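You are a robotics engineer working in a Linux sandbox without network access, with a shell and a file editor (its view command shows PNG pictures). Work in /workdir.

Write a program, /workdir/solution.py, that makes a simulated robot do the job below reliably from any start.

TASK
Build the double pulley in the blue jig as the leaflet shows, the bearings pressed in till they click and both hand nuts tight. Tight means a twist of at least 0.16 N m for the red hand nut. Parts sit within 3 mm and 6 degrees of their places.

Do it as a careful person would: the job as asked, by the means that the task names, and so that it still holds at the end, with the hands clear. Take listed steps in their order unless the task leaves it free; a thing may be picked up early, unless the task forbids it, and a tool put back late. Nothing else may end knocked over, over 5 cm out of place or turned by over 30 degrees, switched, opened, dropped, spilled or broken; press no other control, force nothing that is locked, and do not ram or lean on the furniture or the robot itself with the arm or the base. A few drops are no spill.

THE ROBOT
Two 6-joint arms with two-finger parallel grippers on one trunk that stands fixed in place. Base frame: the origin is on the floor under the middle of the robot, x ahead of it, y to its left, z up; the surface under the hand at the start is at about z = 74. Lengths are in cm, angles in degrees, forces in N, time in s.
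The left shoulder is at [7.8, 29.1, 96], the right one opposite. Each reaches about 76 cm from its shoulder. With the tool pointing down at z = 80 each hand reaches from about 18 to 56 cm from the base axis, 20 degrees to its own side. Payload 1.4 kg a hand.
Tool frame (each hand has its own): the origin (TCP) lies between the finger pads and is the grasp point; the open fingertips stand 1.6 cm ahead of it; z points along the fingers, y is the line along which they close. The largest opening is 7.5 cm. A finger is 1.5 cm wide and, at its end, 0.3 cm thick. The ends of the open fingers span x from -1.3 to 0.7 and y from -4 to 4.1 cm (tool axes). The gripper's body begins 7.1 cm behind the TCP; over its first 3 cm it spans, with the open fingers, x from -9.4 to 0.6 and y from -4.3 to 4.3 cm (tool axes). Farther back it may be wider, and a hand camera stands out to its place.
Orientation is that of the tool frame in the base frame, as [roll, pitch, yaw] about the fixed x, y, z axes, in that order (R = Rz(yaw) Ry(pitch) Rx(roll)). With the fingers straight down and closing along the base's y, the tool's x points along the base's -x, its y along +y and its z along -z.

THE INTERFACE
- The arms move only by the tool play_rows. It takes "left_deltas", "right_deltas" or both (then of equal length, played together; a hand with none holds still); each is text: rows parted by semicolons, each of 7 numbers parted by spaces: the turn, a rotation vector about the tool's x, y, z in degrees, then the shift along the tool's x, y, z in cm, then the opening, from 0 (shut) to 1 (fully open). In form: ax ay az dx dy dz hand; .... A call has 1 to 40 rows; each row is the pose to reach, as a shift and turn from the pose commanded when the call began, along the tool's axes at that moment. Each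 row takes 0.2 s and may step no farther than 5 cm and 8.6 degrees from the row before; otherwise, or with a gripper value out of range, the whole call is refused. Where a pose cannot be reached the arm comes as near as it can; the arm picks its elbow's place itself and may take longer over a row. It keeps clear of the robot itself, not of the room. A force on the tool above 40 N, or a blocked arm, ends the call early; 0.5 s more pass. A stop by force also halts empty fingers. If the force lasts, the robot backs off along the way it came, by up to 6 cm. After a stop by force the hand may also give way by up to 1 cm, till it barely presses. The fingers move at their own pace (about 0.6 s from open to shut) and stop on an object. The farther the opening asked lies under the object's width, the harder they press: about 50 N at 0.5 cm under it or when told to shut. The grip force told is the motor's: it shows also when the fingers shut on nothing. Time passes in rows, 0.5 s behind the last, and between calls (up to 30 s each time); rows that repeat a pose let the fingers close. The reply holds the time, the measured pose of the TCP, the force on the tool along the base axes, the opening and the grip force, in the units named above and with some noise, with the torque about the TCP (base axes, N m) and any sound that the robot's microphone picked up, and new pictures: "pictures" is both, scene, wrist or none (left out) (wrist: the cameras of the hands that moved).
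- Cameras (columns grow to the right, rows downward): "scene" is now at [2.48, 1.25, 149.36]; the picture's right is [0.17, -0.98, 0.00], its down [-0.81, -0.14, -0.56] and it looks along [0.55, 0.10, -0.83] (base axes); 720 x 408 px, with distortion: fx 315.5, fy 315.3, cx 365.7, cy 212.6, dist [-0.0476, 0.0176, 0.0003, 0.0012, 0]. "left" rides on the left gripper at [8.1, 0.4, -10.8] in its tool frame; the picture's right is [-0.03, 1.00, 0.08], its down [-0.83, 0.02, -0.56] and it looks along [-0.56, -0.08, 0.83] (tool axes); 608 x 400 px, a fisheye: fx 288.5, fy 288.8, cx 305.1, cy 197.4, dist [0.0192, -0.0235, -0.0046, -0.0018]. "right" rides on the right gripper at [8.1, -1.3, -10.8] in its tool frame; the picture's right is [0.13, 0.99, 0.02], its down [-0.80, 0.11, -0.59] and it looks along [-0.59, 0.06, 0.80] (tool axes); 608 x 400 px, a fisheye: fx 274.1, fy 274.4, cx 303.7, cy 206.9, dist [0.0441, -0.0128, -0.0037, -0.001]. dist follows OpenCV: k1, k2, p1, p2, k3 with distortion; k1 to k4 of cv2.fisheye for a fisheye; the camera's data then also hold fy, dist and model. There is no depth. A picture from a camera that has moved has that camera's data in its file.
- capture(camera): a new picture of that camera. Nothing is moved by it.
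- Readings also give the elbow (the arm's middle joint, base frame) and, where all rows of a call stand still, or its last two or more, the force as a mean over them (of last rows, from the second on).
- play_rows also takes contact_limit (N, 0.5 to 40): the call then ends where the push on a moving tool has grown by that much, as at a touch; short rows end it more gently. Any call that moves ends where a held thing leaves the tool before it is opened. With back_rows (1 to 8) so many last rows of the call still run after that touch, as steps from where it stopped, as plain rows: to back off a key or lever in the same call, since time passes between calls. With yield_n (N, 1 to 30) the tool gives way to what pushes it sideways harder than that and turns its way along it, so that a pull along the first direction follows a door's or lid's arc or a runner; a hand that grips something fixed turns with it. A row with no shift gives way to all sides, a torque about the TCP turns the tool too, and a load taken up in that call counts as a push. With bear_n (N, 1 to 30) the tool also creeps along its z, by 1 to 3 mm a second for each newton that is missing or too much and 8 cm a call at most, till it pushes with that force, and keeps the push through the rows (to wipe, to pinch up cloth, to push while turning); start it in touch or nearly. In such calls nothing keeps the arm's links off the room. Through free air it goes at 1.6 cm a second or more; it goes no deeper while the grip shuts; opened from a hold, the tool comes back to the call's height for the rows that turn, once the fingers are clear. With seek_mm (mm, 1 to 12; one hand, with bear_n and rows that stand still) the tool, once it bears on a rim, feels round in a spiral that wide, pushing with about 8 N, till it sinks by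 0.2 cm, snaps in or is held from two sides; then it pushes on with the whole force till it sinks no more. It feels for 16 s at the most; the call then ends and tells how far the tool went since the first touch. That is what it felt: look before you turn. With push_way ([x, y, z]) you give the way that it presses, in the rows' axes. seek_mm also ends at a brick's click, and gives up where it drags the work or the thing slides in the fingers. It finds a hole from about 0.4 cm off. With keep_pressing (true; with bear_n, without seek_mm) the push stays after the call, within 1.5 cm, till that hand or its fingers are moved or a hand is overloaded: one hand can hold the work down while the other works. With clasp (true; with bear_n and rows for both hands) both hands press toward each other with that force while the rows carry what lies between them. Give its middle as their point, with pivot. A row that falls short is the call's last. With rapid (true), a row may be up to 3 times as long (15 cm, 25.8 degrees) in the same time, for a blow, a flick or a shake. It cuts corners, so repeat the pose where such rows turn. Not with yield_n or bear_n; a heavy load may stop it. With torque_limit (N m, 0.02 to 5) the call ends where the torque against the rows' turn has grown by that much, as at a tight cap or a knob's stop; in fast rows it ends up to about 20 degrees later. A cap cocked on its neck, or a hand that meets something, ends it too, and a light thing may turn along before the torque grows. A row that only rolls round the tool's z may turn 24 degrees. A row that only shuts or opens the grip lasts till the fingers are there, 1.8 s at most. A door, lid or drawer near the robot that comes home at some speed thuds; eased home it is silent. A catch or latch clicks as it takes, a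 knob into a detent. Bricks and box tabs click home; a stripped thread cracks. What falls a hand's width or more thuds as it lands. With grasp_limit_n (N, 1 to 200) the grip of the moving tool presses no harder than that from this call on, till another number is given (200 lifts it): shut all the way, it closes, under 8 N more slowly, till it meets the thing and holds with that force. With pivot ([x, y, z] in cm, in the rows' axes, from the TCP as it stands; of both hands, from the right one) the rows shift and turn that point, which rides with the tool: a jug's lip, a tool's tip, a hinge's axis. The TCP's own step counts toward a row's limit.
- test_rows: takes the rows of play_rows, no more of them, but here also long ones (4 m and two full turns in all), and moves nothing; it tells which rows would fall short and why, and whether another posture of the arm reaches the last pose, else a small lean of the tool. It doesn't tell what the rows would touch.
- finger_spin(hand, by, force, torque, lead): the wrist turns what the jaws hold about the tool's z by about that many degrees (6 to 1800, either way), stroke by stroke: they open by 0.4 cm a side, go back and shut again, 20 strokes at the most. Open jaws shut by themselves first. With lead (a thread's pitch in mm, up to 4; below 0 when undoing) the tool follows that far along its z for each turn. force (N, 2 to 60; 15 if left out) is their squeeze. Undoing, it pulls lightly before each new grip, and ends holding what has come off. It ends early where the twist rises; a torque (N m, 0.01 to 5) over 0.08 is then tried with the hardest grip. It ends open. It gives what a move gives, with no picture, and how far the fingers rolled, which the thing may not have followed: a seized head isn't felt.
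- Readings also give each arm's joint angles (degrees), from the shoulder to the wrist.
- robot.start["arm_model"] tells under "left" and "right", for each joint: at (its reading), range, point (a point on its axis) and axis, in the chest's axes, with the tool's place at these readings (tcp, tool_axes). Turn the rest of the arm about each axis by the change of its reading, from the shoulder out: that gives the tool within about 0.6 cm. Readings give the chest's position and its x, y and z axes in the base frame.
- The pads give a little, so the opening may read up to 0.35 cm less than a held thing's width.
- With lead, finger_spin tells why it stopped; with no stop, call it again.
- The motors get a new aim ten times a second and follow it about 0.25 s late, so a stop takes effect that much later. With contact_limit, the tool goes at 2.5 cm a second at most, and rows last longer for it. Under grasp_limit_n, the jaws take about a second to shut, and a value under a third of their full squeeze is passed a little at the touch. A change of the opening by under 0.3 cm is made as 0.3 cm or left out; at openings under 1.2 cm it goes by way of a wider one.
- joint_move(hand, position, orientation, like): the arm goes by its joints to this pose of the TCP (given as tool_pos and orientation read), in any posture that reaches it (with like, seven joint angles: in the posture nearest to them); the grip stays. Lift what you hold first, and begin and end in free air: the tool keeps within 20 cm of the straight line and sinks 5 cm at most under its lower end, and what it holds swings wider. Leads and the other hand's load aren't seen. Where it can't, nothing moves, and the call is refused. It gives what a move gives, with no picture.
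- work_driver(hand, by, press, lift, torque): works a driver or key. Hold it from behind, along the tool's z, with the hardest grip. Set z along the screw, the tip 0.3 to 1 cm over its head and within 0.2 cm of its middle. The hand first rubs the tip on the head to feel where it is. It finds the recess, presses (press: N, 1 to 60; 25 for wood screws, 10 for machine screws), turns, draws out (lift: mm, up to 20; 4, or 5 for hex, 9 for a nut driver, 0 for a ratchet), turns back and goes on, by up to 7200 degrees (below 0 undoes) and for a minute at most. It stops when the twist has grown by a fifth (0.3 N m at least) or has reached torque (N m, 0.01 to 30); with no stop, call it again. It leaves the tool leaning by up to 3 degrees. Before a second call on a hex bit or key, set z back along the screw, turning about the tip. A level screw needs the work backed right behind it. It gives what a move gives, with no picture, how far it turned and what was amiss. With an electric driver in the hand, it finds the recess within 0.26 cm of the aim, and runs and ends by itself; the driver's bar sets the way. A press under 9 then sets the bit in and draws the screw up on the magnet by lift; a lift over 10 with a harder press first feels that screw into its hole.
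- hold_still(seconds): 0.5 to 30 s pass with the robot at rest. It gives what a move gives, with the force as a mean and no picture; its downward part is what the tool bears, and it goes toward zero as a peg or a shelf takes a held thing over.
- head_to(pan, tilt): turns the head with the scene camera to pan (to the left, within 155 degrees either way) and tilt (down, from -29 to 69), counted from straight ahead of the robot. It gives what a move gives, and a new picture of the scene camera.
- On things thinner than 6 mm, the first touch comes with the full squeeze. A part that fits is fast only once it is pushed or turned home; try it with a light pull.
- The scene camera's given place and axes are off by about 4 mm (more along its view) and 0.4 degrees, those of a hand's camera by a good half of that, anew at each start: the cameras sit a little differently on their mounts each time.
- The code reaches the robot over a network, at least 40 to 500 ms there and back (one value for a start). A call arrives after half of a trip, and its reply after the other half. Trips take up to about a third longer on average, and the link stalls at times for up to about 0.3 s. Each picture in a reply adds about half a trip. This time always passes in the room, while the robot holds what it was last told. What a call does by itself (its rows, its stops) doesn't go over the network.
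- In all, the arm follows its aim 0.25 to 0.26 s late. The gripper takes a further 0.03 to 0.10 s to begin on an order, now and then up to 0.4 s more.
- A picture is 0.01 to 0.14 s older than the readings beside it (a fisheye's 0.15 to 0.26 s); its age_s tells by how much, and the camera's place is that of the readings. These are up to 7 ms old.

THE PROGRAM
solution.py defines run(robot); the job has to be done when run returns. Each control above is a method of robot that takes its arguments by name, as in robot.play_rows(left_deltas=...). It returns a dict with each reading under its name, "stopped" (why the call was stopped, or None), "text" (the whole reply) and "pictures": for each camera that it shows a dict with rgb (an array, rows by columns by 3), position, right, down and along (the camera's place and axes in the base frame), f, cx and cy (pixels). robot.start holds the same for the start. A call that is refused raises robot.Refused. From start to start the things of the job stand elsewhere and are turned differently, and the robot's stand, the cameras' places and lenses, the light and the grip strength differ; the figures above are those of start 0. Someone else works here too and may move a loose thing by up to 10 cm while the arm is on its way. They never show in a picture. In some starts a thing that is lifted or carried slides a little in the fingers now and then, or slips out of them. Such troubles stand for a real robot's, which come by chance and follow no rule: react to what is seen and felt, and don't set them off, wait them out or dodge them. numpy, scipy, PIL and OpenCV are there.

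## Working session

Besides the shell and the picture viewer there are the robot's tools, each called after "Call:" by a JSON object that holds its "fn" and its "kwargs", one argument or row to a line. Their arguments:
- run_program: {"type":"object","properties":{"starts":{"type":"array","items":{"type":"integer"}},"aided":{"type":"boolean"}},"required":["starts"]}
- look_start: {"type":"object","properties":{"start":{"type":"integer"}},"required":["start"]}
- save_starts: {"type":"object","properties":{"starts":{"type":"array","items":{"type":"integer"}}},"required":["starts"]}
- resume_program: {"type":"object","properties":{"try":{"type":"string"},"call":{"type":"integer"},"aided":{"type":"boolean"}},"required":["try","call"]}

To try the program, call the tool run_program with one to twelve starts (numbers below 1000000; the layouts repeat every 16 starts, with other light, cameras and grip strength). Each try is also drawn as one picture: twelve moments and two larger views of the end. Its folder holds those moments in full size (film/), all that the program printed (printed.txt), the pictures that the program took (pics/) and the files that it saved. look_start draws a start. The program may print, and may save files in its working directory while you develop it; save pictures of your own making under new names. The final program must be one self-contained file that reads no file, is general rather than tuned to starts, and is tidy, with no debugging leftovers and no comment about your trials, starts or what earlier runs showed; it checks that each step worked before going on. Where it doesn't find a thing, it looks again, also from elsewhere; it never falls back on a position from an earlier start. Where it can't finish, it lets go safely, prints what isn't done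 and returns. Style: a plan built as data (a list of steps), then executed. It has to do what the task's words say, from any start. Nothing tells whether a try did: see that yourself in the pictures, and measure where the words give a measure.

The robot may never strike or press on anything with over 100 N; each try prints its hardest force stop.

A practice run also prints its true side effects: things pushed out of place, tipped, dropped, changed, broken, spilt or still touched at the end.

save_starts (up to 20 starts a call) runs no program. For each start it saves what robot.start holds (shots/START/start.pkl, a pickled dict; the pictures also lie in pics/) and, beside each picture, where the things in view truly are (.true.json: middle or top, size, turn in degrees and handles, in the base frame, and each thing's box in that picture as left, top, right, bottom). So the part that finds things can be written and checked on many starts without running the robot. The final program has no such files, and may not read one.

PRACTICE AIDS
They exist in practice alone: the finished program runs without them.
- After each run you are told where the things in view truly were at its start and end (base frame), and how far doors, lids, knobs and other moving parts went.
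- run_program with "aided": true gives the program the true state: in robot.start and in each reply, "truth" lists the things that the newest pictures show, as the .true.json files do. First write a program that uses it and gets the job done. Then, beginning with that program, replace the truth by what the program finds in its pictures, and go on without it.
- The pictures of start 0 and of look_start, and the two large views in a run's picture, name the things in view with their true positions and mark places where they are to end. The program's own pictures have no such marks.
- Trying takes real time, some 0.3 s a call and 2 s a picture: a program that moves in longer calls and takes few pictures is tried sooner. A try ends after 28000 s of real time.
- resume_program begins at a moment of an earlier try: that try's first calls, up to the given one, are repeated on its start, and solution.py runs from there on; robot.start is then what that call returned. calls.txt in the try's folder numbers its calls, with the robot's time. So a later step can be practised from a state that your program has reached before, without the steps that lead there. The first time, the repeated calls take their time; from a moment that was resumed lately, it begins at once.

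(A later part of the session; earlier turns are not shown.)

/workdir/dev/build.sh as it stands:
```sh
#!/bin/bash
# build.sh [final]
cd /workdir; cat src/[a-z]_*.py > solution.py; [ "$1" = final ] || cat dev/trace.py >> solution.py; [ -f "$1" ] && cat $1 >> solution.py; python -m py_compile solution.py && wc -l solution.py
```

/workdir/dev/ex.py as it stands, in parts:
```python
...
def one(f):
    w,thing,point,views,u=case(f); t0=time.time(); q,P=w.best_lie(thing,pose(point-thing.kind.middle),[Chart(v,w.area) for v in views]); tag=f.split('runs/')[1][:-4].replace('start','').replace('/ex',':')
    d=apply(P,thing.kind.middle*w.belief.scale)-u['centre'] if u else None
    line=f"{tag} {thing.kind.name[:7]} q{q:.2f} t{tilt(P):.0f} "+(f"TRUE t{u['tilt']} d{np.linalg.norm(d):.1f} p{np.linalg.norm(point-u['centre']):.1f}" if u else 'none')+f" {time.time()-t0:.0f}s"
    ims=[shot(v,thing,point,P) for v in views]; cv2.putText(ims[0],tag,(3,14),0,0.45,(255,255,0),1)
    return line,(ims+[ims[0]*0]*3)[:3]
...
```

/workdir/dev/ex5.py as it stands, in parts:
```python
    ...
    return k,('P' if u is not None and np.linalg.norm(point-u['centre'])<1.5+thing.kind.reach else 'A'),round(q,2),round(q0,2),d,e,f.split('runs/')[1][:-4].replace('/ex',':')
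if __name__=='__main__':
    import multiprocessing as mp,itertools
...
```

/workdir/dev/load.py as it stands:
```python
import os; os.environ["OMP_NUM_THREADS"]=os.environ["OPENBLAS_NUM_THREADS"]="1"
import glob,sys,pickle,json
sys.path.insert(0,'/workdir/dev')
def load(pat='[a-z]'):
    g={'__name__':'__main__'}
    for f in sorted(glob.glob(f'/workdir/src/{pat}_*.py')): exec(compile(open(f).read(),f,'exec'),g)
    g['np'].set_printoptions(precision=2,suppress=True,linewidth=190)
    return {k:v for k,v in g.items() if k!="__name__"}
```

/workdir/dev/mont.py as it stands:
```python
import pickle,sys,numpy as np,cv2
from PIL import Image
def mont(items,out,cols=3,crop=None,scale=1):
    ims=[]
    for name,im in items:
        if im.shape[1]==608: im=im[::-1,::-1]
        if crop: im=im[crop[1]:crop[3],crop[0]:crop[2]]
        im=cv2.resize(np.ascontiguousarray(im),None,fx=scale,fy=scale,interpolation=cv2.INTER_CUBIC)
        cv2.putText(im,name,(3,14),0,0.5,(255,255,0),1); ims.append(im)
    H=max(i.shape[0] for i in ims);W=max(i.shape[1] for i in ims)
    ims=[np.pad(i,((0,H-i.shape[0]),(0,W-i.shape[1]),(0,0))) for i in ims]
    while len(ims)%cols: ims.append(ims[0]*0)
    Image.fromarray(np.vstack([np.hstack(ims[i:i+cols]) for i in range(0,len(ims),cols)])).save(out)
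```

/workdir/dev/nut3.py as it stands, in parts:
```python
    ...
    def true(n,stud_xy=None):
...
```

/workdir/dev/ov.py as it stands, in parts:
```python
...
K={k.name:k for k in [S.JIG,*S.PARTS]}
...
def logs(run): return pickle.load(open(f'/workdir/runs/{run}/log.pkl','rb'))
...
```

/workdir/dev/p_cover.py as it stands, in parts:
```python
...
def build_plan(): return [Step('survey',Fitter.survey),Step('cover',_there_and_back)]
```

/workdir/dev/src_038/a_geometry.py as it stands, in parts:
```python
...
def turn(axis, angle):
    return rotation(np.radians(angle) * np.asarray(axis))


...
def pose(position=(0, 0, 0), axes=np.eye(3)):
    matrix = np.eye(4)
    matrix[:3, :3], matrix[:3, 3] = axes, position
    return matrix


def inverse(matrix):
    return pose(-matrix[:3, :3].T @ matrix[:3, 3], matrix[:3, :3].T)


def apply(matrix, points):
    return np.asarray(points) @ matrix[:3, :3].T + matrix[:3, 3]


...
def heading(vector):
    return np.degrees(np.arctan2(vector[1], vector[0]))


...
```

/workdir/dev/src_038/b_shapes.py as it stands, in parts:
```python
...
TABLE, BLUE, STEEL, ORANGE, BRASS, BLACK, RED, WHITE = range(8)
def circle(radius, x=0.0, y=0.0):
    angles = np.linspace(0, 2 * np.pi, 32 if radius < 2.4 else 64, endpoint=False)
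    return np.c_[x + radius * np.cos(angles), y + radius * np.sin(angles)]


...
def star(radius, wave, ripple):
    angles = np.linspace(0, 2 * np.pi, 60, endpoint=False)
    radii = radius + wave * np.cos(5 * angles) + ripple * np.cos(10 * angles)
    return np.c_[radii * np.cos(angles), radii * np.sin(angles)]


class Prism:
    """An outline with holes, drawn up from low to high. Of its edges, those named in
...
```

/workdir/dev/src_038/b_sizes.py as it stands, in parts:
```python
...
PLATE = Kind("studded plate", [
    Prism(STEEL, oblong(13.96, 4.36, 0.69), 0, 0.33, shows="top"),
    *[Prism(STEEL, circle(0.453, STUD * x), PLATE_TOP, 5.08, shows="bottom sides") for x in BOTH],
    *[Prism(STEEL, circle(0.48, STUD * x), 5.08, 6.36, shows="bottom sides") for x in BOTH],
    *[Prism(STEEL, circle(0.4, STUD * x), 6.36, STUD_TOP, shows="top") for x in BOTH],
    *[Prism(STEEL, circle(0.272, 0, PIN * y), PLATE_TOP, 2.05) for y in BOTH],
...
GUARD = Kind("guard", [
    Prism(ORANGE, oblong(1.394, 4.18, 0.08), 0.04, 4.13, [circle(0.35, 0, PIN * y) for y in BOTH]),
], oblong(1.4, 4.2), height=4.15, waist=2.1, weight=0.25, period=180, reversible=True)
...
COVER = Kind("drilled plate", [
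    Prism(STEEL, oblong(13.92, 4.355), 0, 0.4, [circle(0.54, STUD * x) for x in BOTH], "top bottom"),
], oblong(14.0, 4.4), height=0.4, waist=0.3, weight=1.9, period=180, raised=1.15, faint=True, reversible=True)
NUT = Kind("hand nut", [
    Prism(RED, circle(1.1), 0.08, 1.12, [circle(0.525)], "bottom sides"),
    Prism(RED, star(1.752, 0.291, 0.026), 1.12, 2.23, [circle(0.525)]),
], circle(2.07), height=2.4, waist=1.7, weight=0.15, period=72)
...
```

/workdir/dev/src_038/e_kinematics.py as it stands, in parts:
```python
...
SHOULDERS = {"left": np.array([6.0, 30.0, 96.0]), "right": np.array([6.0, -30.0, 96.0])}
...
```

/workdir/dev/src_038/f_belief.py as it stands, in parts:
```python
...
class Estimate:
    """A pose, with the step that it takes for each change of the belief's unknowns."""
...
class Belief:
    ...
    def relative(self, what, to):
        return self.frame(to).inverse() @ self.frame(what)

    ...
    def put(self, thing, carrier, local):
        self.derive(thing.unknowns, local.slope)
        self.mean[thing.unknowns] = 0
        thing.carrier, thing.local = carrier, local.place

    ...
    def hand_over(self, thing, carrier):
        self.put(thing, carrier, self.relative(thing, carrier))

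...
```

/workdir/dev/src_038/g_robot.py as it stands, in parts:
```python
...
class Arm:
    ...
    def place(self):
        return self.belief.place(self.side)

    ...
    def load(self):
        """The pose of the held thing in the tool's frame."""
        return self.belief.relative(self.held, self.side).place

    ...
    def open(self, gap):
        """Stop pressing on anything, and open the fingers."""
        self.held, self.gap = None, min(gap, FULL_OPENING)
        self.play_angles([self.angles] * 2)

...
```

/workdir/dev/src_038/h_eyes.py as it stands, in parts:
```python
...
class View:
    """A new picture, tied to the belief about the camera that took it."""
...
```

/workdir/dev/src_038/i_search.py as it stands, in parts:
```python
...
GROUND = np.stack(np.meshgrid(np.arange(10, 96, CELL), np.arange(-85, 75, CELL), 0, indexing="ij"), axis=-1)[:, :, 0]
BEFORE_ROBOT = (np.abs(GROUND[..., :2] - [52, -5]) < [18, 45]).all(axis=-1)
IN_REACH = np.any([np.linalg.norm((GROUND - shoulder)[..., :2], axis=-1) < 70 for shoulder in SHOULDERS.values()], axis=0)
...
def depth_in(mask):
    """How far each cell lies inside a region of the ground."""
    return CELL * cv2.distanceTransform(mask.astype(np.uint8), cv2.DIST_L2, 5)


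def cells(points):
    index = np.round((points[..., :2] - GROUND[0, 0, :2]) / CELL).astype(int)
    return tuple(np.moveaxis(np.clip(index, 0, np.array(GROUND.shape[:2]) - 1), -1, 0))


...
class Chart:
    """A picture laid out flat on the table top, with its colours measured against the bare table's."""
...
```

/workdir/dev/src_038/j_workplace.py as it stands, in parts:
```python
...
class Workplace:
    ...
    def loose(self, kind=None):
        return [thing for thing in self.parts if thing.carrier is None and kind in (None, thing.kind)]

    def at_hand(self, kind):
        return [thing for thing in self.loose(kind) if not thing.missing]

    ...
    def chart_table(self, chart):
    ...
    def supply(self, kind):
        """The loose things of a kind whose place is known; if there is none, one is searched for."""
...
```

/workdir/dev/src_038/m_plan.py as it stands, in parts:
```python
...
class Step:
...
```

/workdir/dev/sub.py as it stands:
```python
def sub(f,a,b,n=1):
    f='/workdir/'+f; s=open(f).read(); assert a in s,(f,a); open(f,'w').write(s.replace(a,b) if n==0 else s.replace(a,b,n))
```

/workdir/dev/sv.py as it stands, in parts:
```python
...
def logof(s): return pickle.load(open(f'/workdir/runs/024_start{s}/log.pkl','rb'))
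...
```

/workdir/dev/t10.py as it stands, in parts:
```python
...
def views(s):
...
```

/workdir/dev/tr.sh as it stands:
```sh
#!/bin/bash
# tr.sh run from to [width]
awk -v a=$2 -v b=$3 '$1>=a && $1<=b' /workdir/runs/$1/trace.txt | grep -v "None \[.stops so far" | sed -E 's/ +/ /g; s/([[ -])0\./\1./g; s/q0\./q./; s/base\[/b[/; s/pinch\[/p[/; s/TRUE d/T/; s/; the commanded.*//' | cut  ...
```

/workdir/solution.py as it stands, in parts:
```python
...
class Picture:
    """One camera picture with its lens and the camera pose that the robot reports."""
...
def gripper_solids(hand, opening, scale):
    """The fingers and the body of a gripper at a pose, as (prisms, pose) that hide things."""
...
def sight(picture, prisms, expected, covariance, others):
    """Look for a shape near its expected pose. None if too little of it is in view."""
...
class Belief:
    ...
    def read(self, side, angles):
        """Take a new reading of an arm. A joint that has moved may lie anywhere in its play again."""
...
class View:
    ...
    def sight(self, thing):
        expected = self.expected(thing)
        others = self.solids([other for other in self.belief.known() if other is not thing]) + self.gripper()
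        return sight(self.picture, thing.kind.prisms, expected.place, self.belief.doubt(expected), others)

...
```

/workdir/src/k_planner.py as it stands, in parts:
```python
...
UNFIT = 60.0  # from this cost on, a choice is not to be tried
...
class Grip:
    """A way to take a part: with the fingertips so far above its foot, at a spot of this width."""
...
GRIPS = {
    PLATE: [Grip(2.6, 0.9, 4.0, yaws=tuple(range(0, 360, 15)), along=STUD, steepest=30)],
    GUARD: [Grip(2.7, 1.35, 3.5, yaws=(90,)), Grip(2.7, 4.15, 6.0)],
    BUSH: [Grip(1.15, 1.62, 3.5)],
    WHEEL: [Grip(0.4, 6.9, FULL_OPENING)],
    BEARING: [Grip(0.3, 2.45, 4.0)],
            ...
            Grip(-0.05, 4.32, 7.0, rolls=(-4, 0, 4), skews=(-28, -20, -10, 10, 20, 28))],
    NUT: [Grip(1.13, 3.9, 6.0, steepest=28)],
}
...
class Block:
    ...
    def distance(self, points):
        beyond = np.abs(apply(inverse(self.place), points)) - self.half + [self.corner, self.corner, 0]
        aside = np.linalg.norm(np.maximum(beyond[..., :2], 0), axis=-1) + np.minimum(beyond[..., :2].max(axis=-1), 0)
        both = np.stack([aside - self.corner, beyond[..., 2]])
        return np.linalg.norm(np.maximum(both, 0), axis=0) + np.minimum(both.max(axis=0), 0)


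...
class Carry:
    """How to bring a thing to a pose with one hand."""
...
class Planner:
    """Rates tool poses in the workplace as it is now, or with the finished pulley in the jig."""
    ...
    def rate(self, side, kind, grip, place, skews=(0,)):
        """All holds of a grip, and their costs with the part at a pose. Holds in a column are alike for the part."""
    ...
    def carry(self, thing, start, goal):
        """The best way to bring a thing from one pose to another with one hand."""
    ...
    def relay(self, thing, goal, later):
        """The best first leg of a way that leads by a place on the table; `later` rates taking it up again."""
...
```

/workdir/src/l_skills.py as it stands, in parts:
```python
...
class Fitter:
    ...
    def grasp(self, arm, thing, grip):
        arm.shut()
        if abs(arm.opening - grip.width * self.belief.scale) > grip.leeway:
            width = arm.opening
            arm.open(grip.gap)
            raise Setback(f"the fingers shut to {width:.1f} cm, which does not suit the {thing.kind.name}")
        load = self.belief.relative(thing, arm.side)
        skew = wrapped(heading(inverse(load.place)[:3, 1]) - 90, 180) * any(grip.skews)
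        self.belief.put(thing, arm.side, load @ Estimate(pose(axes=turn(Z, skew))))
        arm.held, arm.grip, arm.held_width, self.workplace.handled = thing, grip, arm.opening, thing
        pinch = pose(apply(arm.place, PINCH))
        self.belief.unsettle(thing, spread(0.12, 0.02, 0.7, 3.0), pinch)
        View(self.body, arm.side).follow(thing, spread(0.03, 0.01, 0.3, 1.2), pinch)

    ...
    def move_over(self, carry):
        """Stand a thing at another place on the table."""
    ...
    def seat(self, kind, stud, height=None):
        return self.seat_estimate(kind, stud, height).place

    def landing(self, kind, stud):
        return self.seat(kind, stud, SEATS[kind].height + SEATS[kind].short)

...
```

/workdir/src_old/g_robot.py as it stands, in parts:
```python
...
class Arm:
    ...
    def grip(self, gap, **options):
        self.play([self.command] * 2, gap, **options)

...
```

```bash
cd /workdir && dev/build.sh && cd dev && cat sv.py && cat > lay3.py <<'E'
from sv import *
import pickle
L={}
for s in range(16):
    try: r=logof(s)[2][2]
    except Exception as e: print(s,'no log',e); continue
    class R:
        start=r; Refused=KeyError
        def capture(camera): return r
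    f=Fitter(R); w=f.workplace; b=f.belief; v=View(f.body,'scene'); w.chart_table(Chart(v,BEFORE_ROBOT))
    J=b.relative(w.jig,None).place
    if J[0,1]<0: J=J@pose(axes=turn(Z,180))
    L[s]=dict(J=J,area=w.area,leaf=w.to_leaflet,scale=b.scale,parts=[None if t.missing else inverse(J)@b.relative(t,None).place for t in w.parts])
    print(s,J[:2,3].round(),round(heading(J[:3,1])),*[f'{t.kind.name[:2]}({p[0,3]:.0f},{p[1,3]:.0f})' for t,p in zip(w.parts,L[s]['parts']) if p is not None])
pickle.dump((L,{k:v for k,v in r.items() if k!='pictures'}),open('lay3.pkl','wb'))
E
```

```text
2300 solution.py
from load import load; import sys,pickle,copy,glob,time; g=load(); exec(open('/workdir/dev/xbase.py').read().split('class Rec')[0],g); globals().update(g)
from mont import mont
STARTS=[0,1,2,3,4,5,7,8,9,10,12,13]
def logof(s): return pickle.load(open(f'/workdir/runs/024_start{s}/log.pkl','rb'))
def bodyat(r):
    class R: start=r
    body=Body(R)
    for s,a in body.arms.items(): body.belief.read(s,a.angles)
    return body
KN={v:k for k,v in TN.items()}
def truths(s):
    out=[]
    for c,kw,r in logof(s):
        for t in r.get('truth',[]):
            if t['name'] in KN and not any(np.linalg.norm(np.subtract(t['centre'],u['centre']))<.5 for k,u in out): out.append((KN[t['name']],t))
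    return out
```

```bash
cd /workdir/dev && python3 lay3.py
```

```text
0 [51.00 12.00] 3 st(-9,-11) gu(-19,-2) dr(23,-4) bu(-3,-19) wh(-33,8) be(26,-18) sp(-27,-12) ha(20,10) bu(16,-19) wh(41,-8) sp(-21,-11) ha(-26,-20)
1 [52.00  4.00] 8 st(-30,20) gu(1,8) dr(23,8) bu(12,-14) wh(-35,4) be(-9,-19) sp(3,-17) ha(-9,-10) bu(19,-3) wh(23,-19) be(-13,-12) sp(35,7) ha(-33,-20)
2 [51.00  1.00] -4 st(-27,-9) gu(-16,-13) dr(20,8) bu(27,-16) wh(-3,-13) sp(2,-19) ha(10,-10) bu(30,-7) wh(40,-14) sp(6,-18) ha(-17,-21)
3 [53.00 -8.00] 0 st(2,12) gu(-23,-16) dr(25,11) bu(-22,-2) wh(19,0) be(-0,-8) sp(-9,-14) ha(-31,-6) bu(-17,-6) wh(28,-4) be(-32,-19) sp(11,-17) ha(16,-14)
4 [50.00 -38.00] -32 st(-27,-8) gu(20,-13) dr(20,6) bu(-5,-14) wh(-21,11) be(4,-8) sp(-11,-16) ha(10,-17) bu(4,15) wh(14,-9) be(-34,-22) sp(24,11) ha(-8,9)
5 [52.00 -16.00] -10 st(-23,5) gu(3,11) dr(21,3) bu(1,-12) wh(-35,-14) be(19,-6) sp(15,-21) ha(-1,-22) bu(-13,-18) wh(20,-17) be(-13,9) sp(36,-14) ha(42,4)
6 no log [Errno 2] No such file or directory: '/workdir/runs/024_start6/log.pkl'
7 [53.00  3.00] 7 st(-6,11) gu(-17,17) dr(25,0) bu(-22,6) wh(-28,-6) be(3,-15) sp(-15,0) ha(-6,-9) bu(34,0) wh(9,-20) be(-26,14) sp(4,-7) ha(-10,-18)
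8 [52.00  5.00] -4 st(-29,13) gu(22,-21) dr(22,9) bu(-10,-19) wh(-37,-7) be(-22,-18) sp(-31,-19) ha(3,-15) bu(20,-14) wh(27,-14) sp(-3,6) ha(11,-17)
9 [52.00  9.00] 2 st(-21,1) gu(-11,-14) dr(27,-0) bu(21,10) wh(-36,-17) be(34,-19) sp(20,-21) ha(-1,-21) bu(-19,-12) wh(37,-8) sp(-3,10) ha(-23,-19)
10 [55.00 -16.00] -13 st(-21,10) gu(22,-16) dr(29,3) bu(-30,-18) wh(39,-7) sp(32,13) ha(24,-8) bu(18,-7) wh(-37,-4) sp(-35,-21) ha(-3,-19)
11 no log [Errno 2] No such file or directory: '/workdir/runs/024_start11/log.pkl'
12 [49.00 -3.00] 2 st(-29,-15) gu(-17,-1) dr(24,9) bu(29,-6) wh(-3,16) be(19,0) sp(-7,-15) ha(-21,4) wh(-31,6) be(-21,9) sp(12,5) ha(18,-12)
13 [55.00 11.00] 3 st(-32,8) gu(-14,-5) dr(20,8) bu(-15,-18) wh(-13,14) be(37,-10) sp(7,-10) ha(-35,-12) bu(-25,-13) wh(2,11) be(6,-22) sp(-22,-5) ha(16,-11)
14 no log [Errno 2] No such file or directory: '/workdir/runs/024_start14/log.pkl'
15 no log [Errno 2] No such file or directory: '/workdir/runs/024_start15/log.pkl'
```

```bash
cd /workdir/dev && cat > dry2.py <<'E'
from sv import *
import pickle
L,r=pickle.load(open('lay3.pkl','rb'))
def layout(seed):
    rs=np.random.default_rng(seed); s=list(L)[seed%len(L)]; l=L[s]
    class R:
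        start=r; Refused=KeyError
    f=Fitter(R); w=f.workplace; b=f.belief; b.mean[b.size]=rs.uniform(.92,1.0); w.area=l['area']; w.to_leaflet=l['leaf']
    b.put(w.jig,None,Estimate(l['J'])); w.jig.missing=False
    for t in sorted(w.parts,key=lambda t:t.kind is not COVER):
        while True:
            p=[rs.uniform(20,29),rs.uniform(-4,11)] if t.kind is COVER else [rs.uniform(-38,42),rs.uniform(-22,18)]
            P=l['J']@pose([*p,t.kind.raised],turn(Z,rs.uniform(-50,50) if t.kind is COVER else rs.uniform(0,360)))
            pts=apply(P,np.c_[t.kind.outline,np.zeros(len(t.kind.outline))+.2]); pts=np.vstack([pts,(pts+np.roll(pts,1,0))/2,P[:3,3]])
            d=min(np.linalg.norm((P[:3,3]-h)[:2]) for h in SHOULDERS.values())
            if d<rs.uniform(60,71) and w.to_leaflet[cells(pts)].min()>1.5 and min(k.distance(pts+b.table*Z).min() for k in Planner(w).blocks)>2: break
        b.put(t,None,Estimate(P)); t.missing=False
        if t.kind is COVER: w.rest=P
    return s,f
def dry(seed):
    s,f=layout(seed); w=f.workplace; b=f.belief; out=[]; t0=time.time()
    def show(c,tag='',own=None):
        p=apply(inverse(b.place(w.jig)),b.place(c.thing)[:3,3]); d=min(np.linalg.norm((b.place(c.thing)[:3,3]-h)[:2]) for h in SHOULDERS.values())
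        if c.cost>28: out.append(f"{'FAIL' if c.cost>UNFIT else ''}{tag}{c.thing.kind.name[:2]}({p[0]:.0f},{p[1]:.0f})d{d:.0f}:{c.cost:.0f}")
        if c.side: b.put(c.thing,None,Estimate(inverse(b.place(None))@c.goal))
    n=0
    for t in w.loose():
        if t.missing or t.kind is PLATE: continue
        now,later=Planner(w),Planner(w,True); p=b.place(t)
        if later.carry(t,p,p).cost>now.carry(t,p,p).cost+12:
            c=now.relay(t,f.seat(t.kind,0),later)
            if c.cost<UNFIT: show(c,'G'); n+=1
    for st in build_plan():
        if st.action is not Fitter.fit: continue
        kind,stud=st.arguments
        for i in range(3):
            ts=w.at_hand(kind)
            P=Planner(w); seat=f.landing(kind,stud); d=min((P.carry(t,b.place(t),seat) for t in ts),key=lambda c:c.cost); rl=P.relay(d.thing,seat,P) if d.cost>5 else Carry(np.inf,d.thing)
            if d.cost<=rl.cost: show(d); b.hand_over(d.thing,f.base); f.fitted[kind,stud]=d.thing; break
            show(rl,'*'); n+=1
    print(seed,s,f'{time.time()-t0:.0f}s',n,*out,flush=True)
if __name__=='__main__':
    for seed in range(*map(int,sys.argv[1:])): dry(seed)
E
export OMP_NUM_THREADS=1 OPENBLAS_NUM_THREADS=1; (timeout 560 python3 dry2.py 0 400 2 > o0 2>&1 & timeout 560 python3 dry2.py 1 400 2 > o1 2>&1; wait); cat o0 o1 | wc -l; cat o0 o1 | awk 'NF>4' | sort -n | head -70
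```

```text
207
6 7 9s 3 FAIL*ha(5,13)d67:249
44 9 9s 2 FAILgu(11,16)d69:262
56 9 7s 3 *dr(20,11)d61:34
71 13 11s 3 *dr(25,7)d60:38
121 1 5s 0 dr(23,8)d59:29
167 13 8s 3 *sp(12,13)d70:43
184 4 2s 1 FAIL*ha(-34,4)d68:338
189 10 6s 3 FAILgu(-6,15)d67:255
208 4 2s 1 FAIL*gu(-18,16)d67:258
```

```bash
cd /workdir; python3 - <<'E'
import json,glob,pickle,numpy as np,sys
import solution as S
for s in range(16):
    st=pickle.load(open(f'shots/{s}/start.pkl','rb'))
    fs=glob.glob(f'shots/{s}/pics/*.true.json')+glob.glob(f'shots/{s}/*.true.json')
    T={}
    for f in fs:
        d=json.load(open(f)); d=d if isinstance(d,list) else d.get('things',d)
        for u in d:
            if 'weight' in u['name'] or 'holder' in u['name'] or 'rest' in u['name']: continue
            c=u.get('centre') or u.get('middle'); T[tuple(np.round(c))]=(min(np.linalg.norm(np.subtract(c,h)[:2]) for h in S.SHOULDERS.values()),u['name'].split()[-1])
    C=np.array(list(T)); m=(C.max(0)+C.min(0))/2
    print(s,st['head pan, tilt'],'mid bearing',round(S.heading(C.mean(0))),[(round(d),n) for d,n in sorted(T.values())[-3:]],round(min(T.values())[0]))
E
```

```text
0 [10.0, 55.8] mid bearing 15 [(54, 'wheel'), (56, 'bearing'), (61, 'nut')] 24
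1 [21.7, 56.2] mid bearing 5 [(59, 'plate'), (61, 'guard'), (63, 'plate')] 22
2 [-11.5, 61.2] mid bearing -5 [(53, 'plate'), (56, 'bearing'), (58, 'bearing')] 28
3 [5.7, 56.6] mid bearing -7 [(47, 'wheel'), (58, 'plate'), (62, 'plate')] 29
4 [-20.1, 53.9] mid bearing -37 [(57, 'nut'), (59, 'bush'), (65, 'wheel')] 26
5 [-18.6, 58.3] mid bearing -26 [(56, 'guard'), (59, 'plate'), (61, 'bearing')] 22
6 [-10.0, 57.0] mid bearing 10 [(47, 'plate'), (49, 'plate'), (52, 'bearing')] 26
7 [9.7, 59.6] mid bearing 8 [(58, 'bearing'), (60, 'plate'), (62, 'guard')] 33
8 [3.9, 60.3] mid bearing 12 [(43, 'wheel'), (56, 'plate'), (61, 'plate')] 28
9 [22.6, 55.5] mid bearing 9 [(59, 'spacer'), (59, 'bearing'), (59, 'bush')] 27
10 [-32.7, 67.7] mid bearing -16 [(59, 'spacer'), (62, 'bearing'), (71, 'plate')] 30
11 [-18.3, 60.3] mid bearing -11 [(56, 'plate'), (60, 'guard'), (64, 'bush')] 23
12 [2.7, 60.0] mid bearing -1 [(53, 'plate'), (53, 'bearing'), (66, 'wheel')] 27
13 [11.0, 56.7] mid bearing 18 [(62, 'plate'), (63, 'wheel'), (64, 'wheel')] 31
14 [-6.6, 63.1] mid bearing 1 [(54, 'spacer'), (57, 'plate'), (58, 'wheel')] 22
15 [9.3, 68.8] mid bearing 11 [(58, 'bush'), (59, 'plate'), (67, 'leaflet')] 23
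```

```bash
cd /workdir/dev && cat ../src/e_kinematics.py | head -40; cat > reach.py <<'E'
from dry2 import *
s,f=layout(0); w=f.workplace; b=f.belief; b.mean[b.size]=.97
for t in w.parts: t.local=None
w.rest=None; w.to_leaflet=w.to_leaflet*0+50
for t in w.parts[:8]:
    out=[]
    for yaw in range(0,(t.kind.period or 1)//2+1,9 if t.kind is NUT else 15):
        for d in np.arange(78,55,-.5):
            P=pose(SHOULDERS['right']*[1,1,0]+[d,0,b.table+t.kind.raised],turn(Z,yaw)); p=Planner(w)
            c=min(p.rate('right',t.kind,g,P,g.skews)[1].min() for g in GRIPS[t.kind])
            if c<45: break
        out.append(f'{yaw}:{d}')
    print(t.kind.name,*out)
E
python3 reach.py
```

```text
# --------------------------------------------------------------------------------------
# The arms' geometry. Both arms are described with the same joint directions.
# --------------------------------------------------------------------------------------

SHOULDERS = {"left": np.array([6.0, 30.0, 96.0]), "right": np.array([6.0, -30.0, 96.0])}
JOINT_AXES = np.array([Z, Y, Y, Y, X, Z])
LINKS = np.array([[2, 0, 0], [0, 0, 26.4], [-6, 0, 24.5], [0, 0, 7.4], [0, 0, 0], [4.4, 0, 16.63]])
JOINT_RANGES = np.array([[-140, 140], [-88, 118], [14, 170], [-88, 88], [-88, 88], [-118, 118]])
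FINGERS_DOWN = np.diag([-1.0, 1.0, -1.0])


def tool_axes(yaw, pitch):
    """Fingers that close level, turned by yaw and pointing forward from straight down by pitch."""
    return turn(Z, yaw) @ turn(Y, -pitch) @ FINGERS_DOWN


def pitch_of(tools):
    return np.degrees(np.arctan2(-tools[..., 2, 0], -tools[..., 2, 2]))


def link_frames(side, angles):
    """The frames at the six joints and, last, that of the tool."""
    frames = [pose(SHOULDERS[side])]
    for axis, angle, link in zip(JOINT_AXES, angles, LINKS):
        axes = turn(axis, angle)
        frames.append(frames[-1] @ pose(axes @ link, axes))
    return frames


def joint_slopes(frames, point=(0, 0, 0)):
    """The step of a point on the tool for a radian of each joint, as six columns."""
    axes = np.array([frame[:3, :3] @ axis for frame, axis in zip(frames, JOINT_AXES)])
    levers = apply(frames[-1], point) - np.array(frames[:-1])[:, :3, 3]
    return np.c_[np.cross(axes, levers), axes].T


def joint_angles(side, tools):
    """The joint angles for one or many tool poses. Out of reach, the elbow's is out of its range."""
    axes = tools[..., :3, :3]
    wrist = tools[..., :3, 3] - axes @ LINKS[5] - SHOULDERS[side]
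studded plate 0:74.0 15:73.5 30:73.0 45:72.5 60:71.5 75:70.5 90:69.0
guard 0:69.5 15:69.0 30:67.0 45:64.5 60:67.0 75:69.0 90:69.5
drilled plate 0:69.5 15:69.5 30:69.5 45:69.0 60:67.5 75:65.0 90:61.0
bush 0:69.5
wheel 0:69.5
bearing 0:69.5
spacer 0:69.5
hand nut 0:69.5 9:69.0 18:68.5 27:67.5 36:66.0
```

```bash
cd /workdir/dev && python3 - <<'E'
from sub import sub
sub('src/k_planner.py','GUARD: [Grip(2.7, 1.35, 3.5, yaws=(90,)), Grip(2.7, 4.15, 6.0)],','''GUARD: [Grip(2.7, 1.35, 3.5, yaws=(90,)), Grip(2.7, 4.15, 6.0),
            Grip(2.2, 1.35, 5.5, yaws=(90,), skews=(-30, -20, 20, 30))],''')
sub('src/k_planner.py','NUT: [Grip(1.13, 3.9, 6.0, steepest=28)],','NUT: [Grip(1.13, 3.9, 6.0, steepest=28), Grip(1.13, 3.9, 6.0, yaws=(180,), along=0.9, steepest=10)],')
sub('src/l_skills.py','[:3, 1]) - 90, 180) * any(grip.skews)','[:3, 1]) - 90 - grip.yaws[0], 180) * any(grip.skews)')
E
cat > p_grips.py <<'E'


def shuffle(f,kind,n):
    rs=np.random.default_rng(n+int(f.belief.scale*1e5)); w=f.workplace; t=w.supply(kind)[0]; P=Planner(w)
    pts=GROUND[::6,::6].reshape(-1,3)+f.belief.table*Z
    d=np.min([np.linalg.norm((pts-h)[:,:2],axis=1) for h in SHOULDERS.values()],axis=0)
    room=np.min([depth_in(w.area)[::6,::6].ravel(),*(b.distance(pts+.5*Z) for b in P.blocks)],axis=0)
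    pts=pts[(room>4.5)&(np.abs(d-(64 if n%2==0 else 45))<3)]
    for i in range(60):
        c=P.carry(t,f.belief.place(t),pose(rs.choice(pts),turn(Z,rs.uniform(0,360))))
        if c.cost<45: break
    else: T('none',c.cost); return
    f.move_over(c)
GRIPS[GUARD]=GRIPS[GUARD][2:]; GRIPS[NUT]=GRIPS[NUT][1:]
def build_plan(): return [Step('survey',Fitter.survey)]+[Step(f'shuffle {k.name} {n}',shuffle,(k,n)) for k in (GUARD,NUT) for n in range(4)]+[Step('away',Fitter.withdraw)]
TRIES=2
E
cd ..; dev/build.sh; (cd dev; python3 reach.py | grep "guard\|nut"); dev/build.sh dev/p_grips.py
```

```text
2301 solution.py
guard 0:69.5 15:69.0 30:67.0 45:68.5 60:69.5 75:69.5 90:69.5
hand nut 0:69.5 9:69.0 18:69.5 27:70.0 36:70.5
2317 solution.py
```

Call:
{"fn": "run_program", "kwargs": {
  "starts": [22,23],
  "aided": true
}}

```text
start 22: the program ran to its end; ended at 361 s after 186 calls; force stops 0; side effects: none; picture: runs/039_start22/film.png
truly, at the start (base frame, cm): studded side plate middle [54.4, 37.3, 76.4], turned -11.0 degrees; orange cable guard middle [33.5, 27.4, 75.3], turned -29.0 degrees; drilled side plate middle [51.9, -21.8, 74.6], turned -65.0 degrees; brass bush middle [46.6, 24.7, 74.3], turned -55.0 degrees; black pulley wheel middle [37.9, 35.9, 74.3], turned -4.0 degrees; white spacer middle [45.1, 19.1, 73.7], turned 48.0 degrees; brass bush middle [31.6, 13.5, 74.3], turned 45.0 degrees; black pulley wheel middle [39.2, -21.2, 74.3], turned 107.0 degrees; white spacer middle [36.7, -9.8, 73.7], turned -110.0 degrees; ball bearing middle [53.0, 8.3, 73.7], turned -149.0 degrees; red hand nut middle [32.4, -31.2, 74.4], turned -173.0 degrees; ball bearing middle [30.9, 8.6, 73.7], turned -105.0 degrees; red hand nut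 middle [33.0, 0.2, 74.4], turned 67.0 degrees; plate rest middle [52.2, -22.2, 73.8], turned -92.0 degrees
truly, at the end (base frame, cm): studded side plate middle [54.4, 37.3, 76.4], turned -11.0 degrees; orange cable guard middle [51.3, -36.8, 75.3], turned -95.0 degrees; drilled side plate middle [51.9, -21.8, 74.6], turned -65.0 degrees; brass bush middle [46.6, 24.7, 74.3], turned -55.0 degrees; black pulley wheel middle [37.9, 35.9, 74.3], turned -4.0 degrees; white spacer middle [45.1, 19.1, 73.7], turned 48.0 degrees; brass bush middle [31.6, 13.5, 74.3], turned 45.0 degrees; black pulley wheel middle [39.2, -21.2, 74.3], turned 107.0 degrees; white spacer middle [36.7, -9.8, 73.7], turned -110.0 degrees; ball bearing middle [53.0, 8.3, 73.7], turned -149.0 degrees; red hand nut middle [32.4, -31.2, 74.4], turned -173.0 degrees; ball bearing middle [30.9, 8.6, 73.7], turned -105.0 degrees; red hand nut middle [48.3, 49.9, 74.4], turned -140.0 degrees; yellow weight plate middle [31.6, 85.9, 76.9], turned 1.0 degrees; red weight plate middle [31.5, 90.3, 78.8], turned 1.0 degrees; blue weight plate middle [31.5, 94.7, 77.7], turned 1.0 degrees
The pulley is built.

start 23: the program ran to its end; ended at 373 s after 184 calls; force stops 0; side effects: none; picture: runs/039_start23/film.png
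truly, at the start (base frame, cm): studded side plate middle [62.7, 10.7, 76.5], turned -59.0 degrees; orange cable guard middle [67.4, 22.2, 75.4], turned 66.0 degrees; drilled side plate middle [56.0, -21.6, 74.6], turned 129.0 degrees; brass bush middle [55.9, 25.9, 74.4], turned 56.0 degrees; black pulley wheel middle [43.3, 30.3, 74.4], turned -55.0 degrees; white spacer middle [51.3, 18.6, 73.8], turned -113.0 degrees; brass bush middle [57.3, -30.5, 74.4], turned 0.0 degrees; black pulley wheel middle [33.5, -8.4, 74.4], turned 180.0 degrees; white spacer middle [45.8, -1.3, 73.8], turned 109.0 degrees; ball bearing middle [38.5, -1.7, 73.8], turned 83.0 degrees; red hand nut middle [43.2, 8.5, 74.5], turned 124.0 degrees; ball bearing middle [63.6, 31.7, 73.8], turned 133.0 degrees; red hand nut middle [33.1, 11.2, 74.5], turned 51.0 degrees; yellow weight plate middle [30.7, 82.8, 77.0], turned 7.0 degrees; plate rest middle [56.4, -21.5, 73.9], turned -47.0 degrees; red weight plate middle [30.1, 87.1, 78.9], turned 7.0 degrees
truly, at the end (base frame, cm): studded side plate middle [62.7, 10.7, 76.5], turned -59.0 degrees; orange cable guard middle [48.6, 47.0, 75.4], turned 101.0 degrees; drilled side plate middle [56.0, -21.6, 74.6], turned 129.0 degrees; brass bush middle [55.9, 25.9, 74.4], turned 56.0 degrees; black pulley wheel middle [43.3, 30.3, 74.4], turned -55.0 degrees; white spacer middle [51.3, 18.6, 73.8], turned -113.0 degrees; brass bush middle [57.3, -30.5, 74.4], turned 0.0 degrees; black pulley wheel middle [33.5, -8.4, 74.4], turned 180.0 degrees; white spacer middle [45.8, -1.3, 73.8], turned 109.0 degrees; ball bearing middle [38.5, -1.7, 73.8], turned 83.0 degrees; red hand nut middle [48.5, -12.5, 74.5], turned 147.0 degrees;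 ball bearing middle [63.6, 31.7, 73.8], turned 133.0 degrees; red hand nut middle [33.1, 11.2, 74.5], turned 51.0 degrees; yellow weight plate middle [30.7, 82.8, 77.0], turned 7.0 degrees
The pulley is built.
```

```bash
cd /workdir; for s in 22 23; do dev/tr.sh 039_start$s 0 999 200 | grep -E " grasp | take (guar|hand)|none" | sed -E 's/ q \[.*//; s/b\[[^]]*\] //; s/ !.*//' ; done
```

```text
14 take guar2 right cost 11.1 pitch 40 roll 0 at [32.36 25.82]
24 grasp r guar2 q.80/2.0/160 y79.6 t1.1 p[-.06 -.05 3.24] op1.28 F1 T[-1.1 -.7 .4] t1
35 take guar2 right cost 10.9 pitch 40 roll 0 at [66.21 -39.58]
45 grasp r guar2 q.79/1.6/166 y-30.7 t0.7 p[-.21 .03 2.96] op1.28 F-0 T[-.5 .8 .4] t1
56 take guar2 right cost 12.7 pitch 45 roll 0 at [51.01 -40.00]
64 grasp r guar2 q.78/1.5/145 y-3.2 t1.1 p[-.59 .03 2.84] op1.27 F-0 T[-.9 -.3 .1] t1
75 take guar2 right cost 12.2 pitch 45 roll 0 at [69.39 -33.58]
87 grasp r guar2 q.77/2.3/134 y-9.2 t1.1 p[-.33 .03 3.18] op1.28 F0 T[-.7 .5 .1] t1
98 take hand8 left cost 3.8 pitch 40 roll 0 at [32.61 1.08]
109 grasp l hand8 q.49/2.2/192 y-25.2 t1.0 p[-.98 .03 2.06] op3.80 F1 T[-1.1 -1.0 .3] t0
120 take hand8 left cost 3.6 pitch 40 roll 0 at [61.35 57.56]
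132 grasp l hand8 q.50/3.1/185 y95.3 t1.8 p[-1.02 .02 2.05] op3.82 F-1 T[-1.3 -.2 .2] t0
143 take hand8 left cost 3.3 pitch 40 roll 0 at [45.80 56.21]
153 grasp l hand8 q.54/2.8/185 y110.9 t1.5 p[-1.02 .03 2.05] op3.80 F-0 T[-.8 -.1 .3] t1
164 take hand8 left cost 3.2 pitch 40 roll 0 at [62.68 51.49]
174 grasp l hand8 q.56/2.3/181 y135.3 t0.9 p[-1.05 .02 2.15] op3.80 F1 T[-1.0 .2 .3] t0
14 take guar2 left cost 13.1 pitch 45 roll 0 at [65.40 22.22]
23 grasp l guar2 q.82/4.9/118 y-13.8 t0.5 p[-.54 .02 2.99] op1.27 F0 T[-1.2 -.0 .4] t1
34 take guar2 left cost 11.9 pitch 40 roll 0 at [61.92 55.91]
42 grasp l guar2 q.73/1.6/168 y-2.4 t0.4 p[-.20 .08 3.02] op1.27 F1 T[-1.4 -.1 .3] t0
53 take guar2 left cost 12.6 pitch 45 roll 0 at [46.85 43.09]
61 grasp l guar2 q.78/1.9/122 y-48.9 t0.5 p[.07 -.05 3.04] op1.27 F-1 T[-1.1 -.0 .1] t0
72 take guar2 left cost 11.7 pitch 45 roll 0 at [66.35 49.73]
82 grasp l guar2 q.78/0.4/133 y6.7 t0.1 p[.15 -.03 3.22] op1.27 F1 T[-1.2 .1 .1] t0
93 take hand8 right cost 5.1 pitch 45 roll 0 at [40.97 7.95]
107 grasp r hand8 q.54/1.0/185 y-44.0 t0.4 p[-1.03 -.02 2.00] op3.81 F-0 T[-.2 .1 .3] t0
118 take hand8 right cost 5.2 pitch 45 roll 0 at [68.81 -28.40]
132 grasp r hand8 q.50/2.3/184 y-92.9 t0.8 p[-1.05 .00 2.17] op3.78 F-0 T[-.3 .0 .3] t0
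143 take hand8 right cost 2.0 pitch 35 roll 0 at [48.80 -32.30]
151 grasp r hand8 q.52/2.8/185 y-69.2 t1.7 p[-.80 .01 2.00] op3.81 F0 T[-.4 .1 .3] t0
162 take hand8 right cost 2.1 pitch 35 roll 0 at [66.00 -26.07]
172 grasp r hand8 q.55/2.3/179 y-74.3 t1.3 p[-.83 .02 2.05] op3.78 F0 T[-.6 .3 .3] t0
```

```bash
cd /workdir/dev; python3 - <<'E'
from sub import sub
sub('src/k_planner.py','along=0.9, steepest=10)','along=0.9, steepest=0)')
E
cd ..; dev/build.sh; cd dev; grep -n "def star" -A6 ../src/b_shapes.py; cat > nutfit.py <<'E'
import sys,glob,numpy as np,pickle
sys.argv=sys.argv[:1]
src=open('ov.py').read().split('def crop')[0]; exec(src)
from solution import *
cases=[]
for d in sorted(glob.glob('/workdir/runs/03[89]_*')):
    run=d.split('/')[-1]; views=logs(run)[1]; got=[]
    for n,(cam,things,hand) in views.items():
        for t in things:
            if t[0]=='hand nut' and t[2] and t[2]>.45 and np.linalg.norm(t[1][:3,3])<19:
                e=inverse(t[1])[:3,3]-1.2*Z; got.append((np.degrees(np.arcsin(e[2]/np.linalg.norm(e))),n,t,things,hand))
    got.sort(key=lambda g:g[0])
    for i in np.linspace(0,len(got)-1,5).astype(int):
        el,n,t,things,hand=got[i]; cases.append((el,Picture(load(run,n)),t[1],[(K[o[0]].prisms,o[1]) for o in things if o is not t]+gripper_solids(*hand)))
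el=np.array([c[0] for c in cases]); print(np.sort(el).round())
def ev(p):
    pr=[Prism(RED,circle(p[0]),p[1],p[2],[circle(.525)],'bottom sides'),Prism(RED,star(p[4],p[5],p[6]),p[2],p[3],[circle(p[7])])]
    q=np.array([sight(P,pr,T,np.diag([.05]*3+[.01]*3)**2,o).quality for e,P,T,o in cases])
    return np.array([q[el<28].mean(),q[(el>=28)&(el<42)].mean(),q[el>=42].mean()])
p=np.array([1.1,.08,1.12,2.23,1.752,.291,.026,.525]); best=ev(p); print(best.round(3))
for step in (.06,.03):
    for i in (1,2,3,0,7,1,2,3):
        for sg in (1,-1):
            while True:
                c=p.copy(); c[i]+=sg*step; v=ev(c)
                if v.sum()<=best.sum(): break
                p,best=c,v
    print(p.round(3).tolist(),best.round(3).tolist(),flush=True)
E
OMP_NUM_THREADS=1 timeout 570 python3 nutfit.py
```

```text
2301 solution.py
22:def star(radius, wave, ripple):
23-    angles = np.linspace(0, 2 * np.pi, 60, endpoint=False)
24-    radii = radius + wave * np.cos(5 * angles) + ripple * np.cos(10 * angles)
25-    return np.c_[radii * np.cos(angles), radii * np.sin(angles)]
26-
27-
28-class Prism:
[10.00 13.00 13.00 14.00 15.00 15.00 16.00 18.00 20.00 22.00 23.00 24.00 24.00 25.00 26.00 26.00 27.00 27.00 27.00 28.00 28.00 29.00 29.00 30.00 31.00 32.00 32.00 33.00 33.00 33.00 34.00 34.00 34.00 35.00 35.00 36.00
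 36.00 36.00 36.00 37.00 37.00 37.00 38.00 40.00 41.00 41.00 41.00 41.00 42.00 42.00 43.00 43.00 46.00 47.00 50.00 51.00 54.00 55.00 60.00 71.00 73.00 75.00 75.00 75.00 76.00 76.00 77.00 78.00 82.00 85.00]
[0.57 0.63 0.81]
[1.1, 0.02, 1.12, 2.23, 1.752, 0.291, 0.026, 0.525] [0.583, 0.644, 0.807]
[1.1, 0.02, 1.12, 2.23, 1.752, 0.291, 0.026, 0.525] [0.583, 0.644, 0.807]
```

```bash
cd /workdir/dev; python3 - <<'E'
from sub import sub
sub('src/b_sizes.py','circle(1.1), 0.08, 1.12','circle(1.1), 0.03, 1.12')
sub('src/i_search.py','[52, -5]) < [18, 45])','[52, 0]) < [18, 50])')
E
cd ..; dev/build.sh; cat src/a_geometry.py | head -40; cd dev; sed -i 's/d<rs.uniform(60,71)/d<70/' dry2.py; export OMP_NUM_THREADS=1 OPENBLAS_NUM_THREADS=1; (timeout 540 python3 dry2.py 400 800 2 > o0 2>&1 & timeout 540 python3 dry2.py 401 800 2 > o1 2>&1; wait); cat o0 o1 | wc -l; cat o0 o1 | awk 'NF>4' | sort -n | head -40
```

```text
2301 solution.py
import itertools
import re
from contextlib import contextmanager
from dataclasses import dataclass, replace

import cv2
import numpy as np
from scipy.spatial.transform import Rotation

# --------------------------------------------------------------------------------------
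# Poses. Lengths are in cm, angles in degrees unless a name says otherwise.
# --------------------------------------------------------------------------------------

X, Y, Z = np.eye(3)


def rotation(vector_rad):
    return cv2.Rodrigues(np.asarray(vector_rad, float))[0]


def turn(axis, angle):
    return rotation(np.radians(angle) * np.asarray(axis))


def rotation_vector(matrix):
    """The rotation vector of a matrix, in radians."""
    skew = (matrix - matrix.T)[[2, 0, 1], [1, 2, 0]] / 2
    sine, cosine = np.linalg.norm(skew), (np.trace(matrix) - 1) / 2
    if cosine < 0:
        return Rotation.from_matrix(matrix).as_rotvec()
    return skew * (np.arctan2(sine, cosine) / sine if sine > 1e-9 else 1.0)


def pose(position=(0, 0, 0), axes=np.eye(3)):
    matrix = np.eye(4)
    matrix[:3, :3], matrix[:3, 3] = axes, position
    return matrix


def inverse(matrix):
168
407 13 11s 7 Gwh(3,14)d66:29 *dr(22,11)d64:41
423 3 10s 2 FAILsp(-7,16)d69:239
429 10 5s 3 *ha(-15,9)d67:36
431 13 8s 3 *dr(28,4)d56:29
443 13 9s 4 *dr(24,6)d59:28
453 10 5s 4 *ha(-34,11)d69:49
455 13 12s 4 FAILbu(11,14)d69:82
467 13 11s 4 *dr(26,8)d61:29
474 7 6s 1 sp(4,14)d68:38
493 1 8s 1 FAILbe(42,18)d70:137
501 10 5s 2 be(-26,10)d69:29
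503 13 12s 6 Gbe(5,15)d68:55 *gu(-9,18)d67:29 *dr(22,7)d60:31
507 3 9s 3 *ha(-6,15)d68:45
515 13 10s 6 *dr(21,10)d64:33
527 13 12s 5 FAILbe(3,17)d69:111
534 7 7s 3 Gbu(4,16)d69:46
546 7 7s 2 sp(11,17)d69:30
560 9 12s 5 Ggu(10,16)d69:43
```

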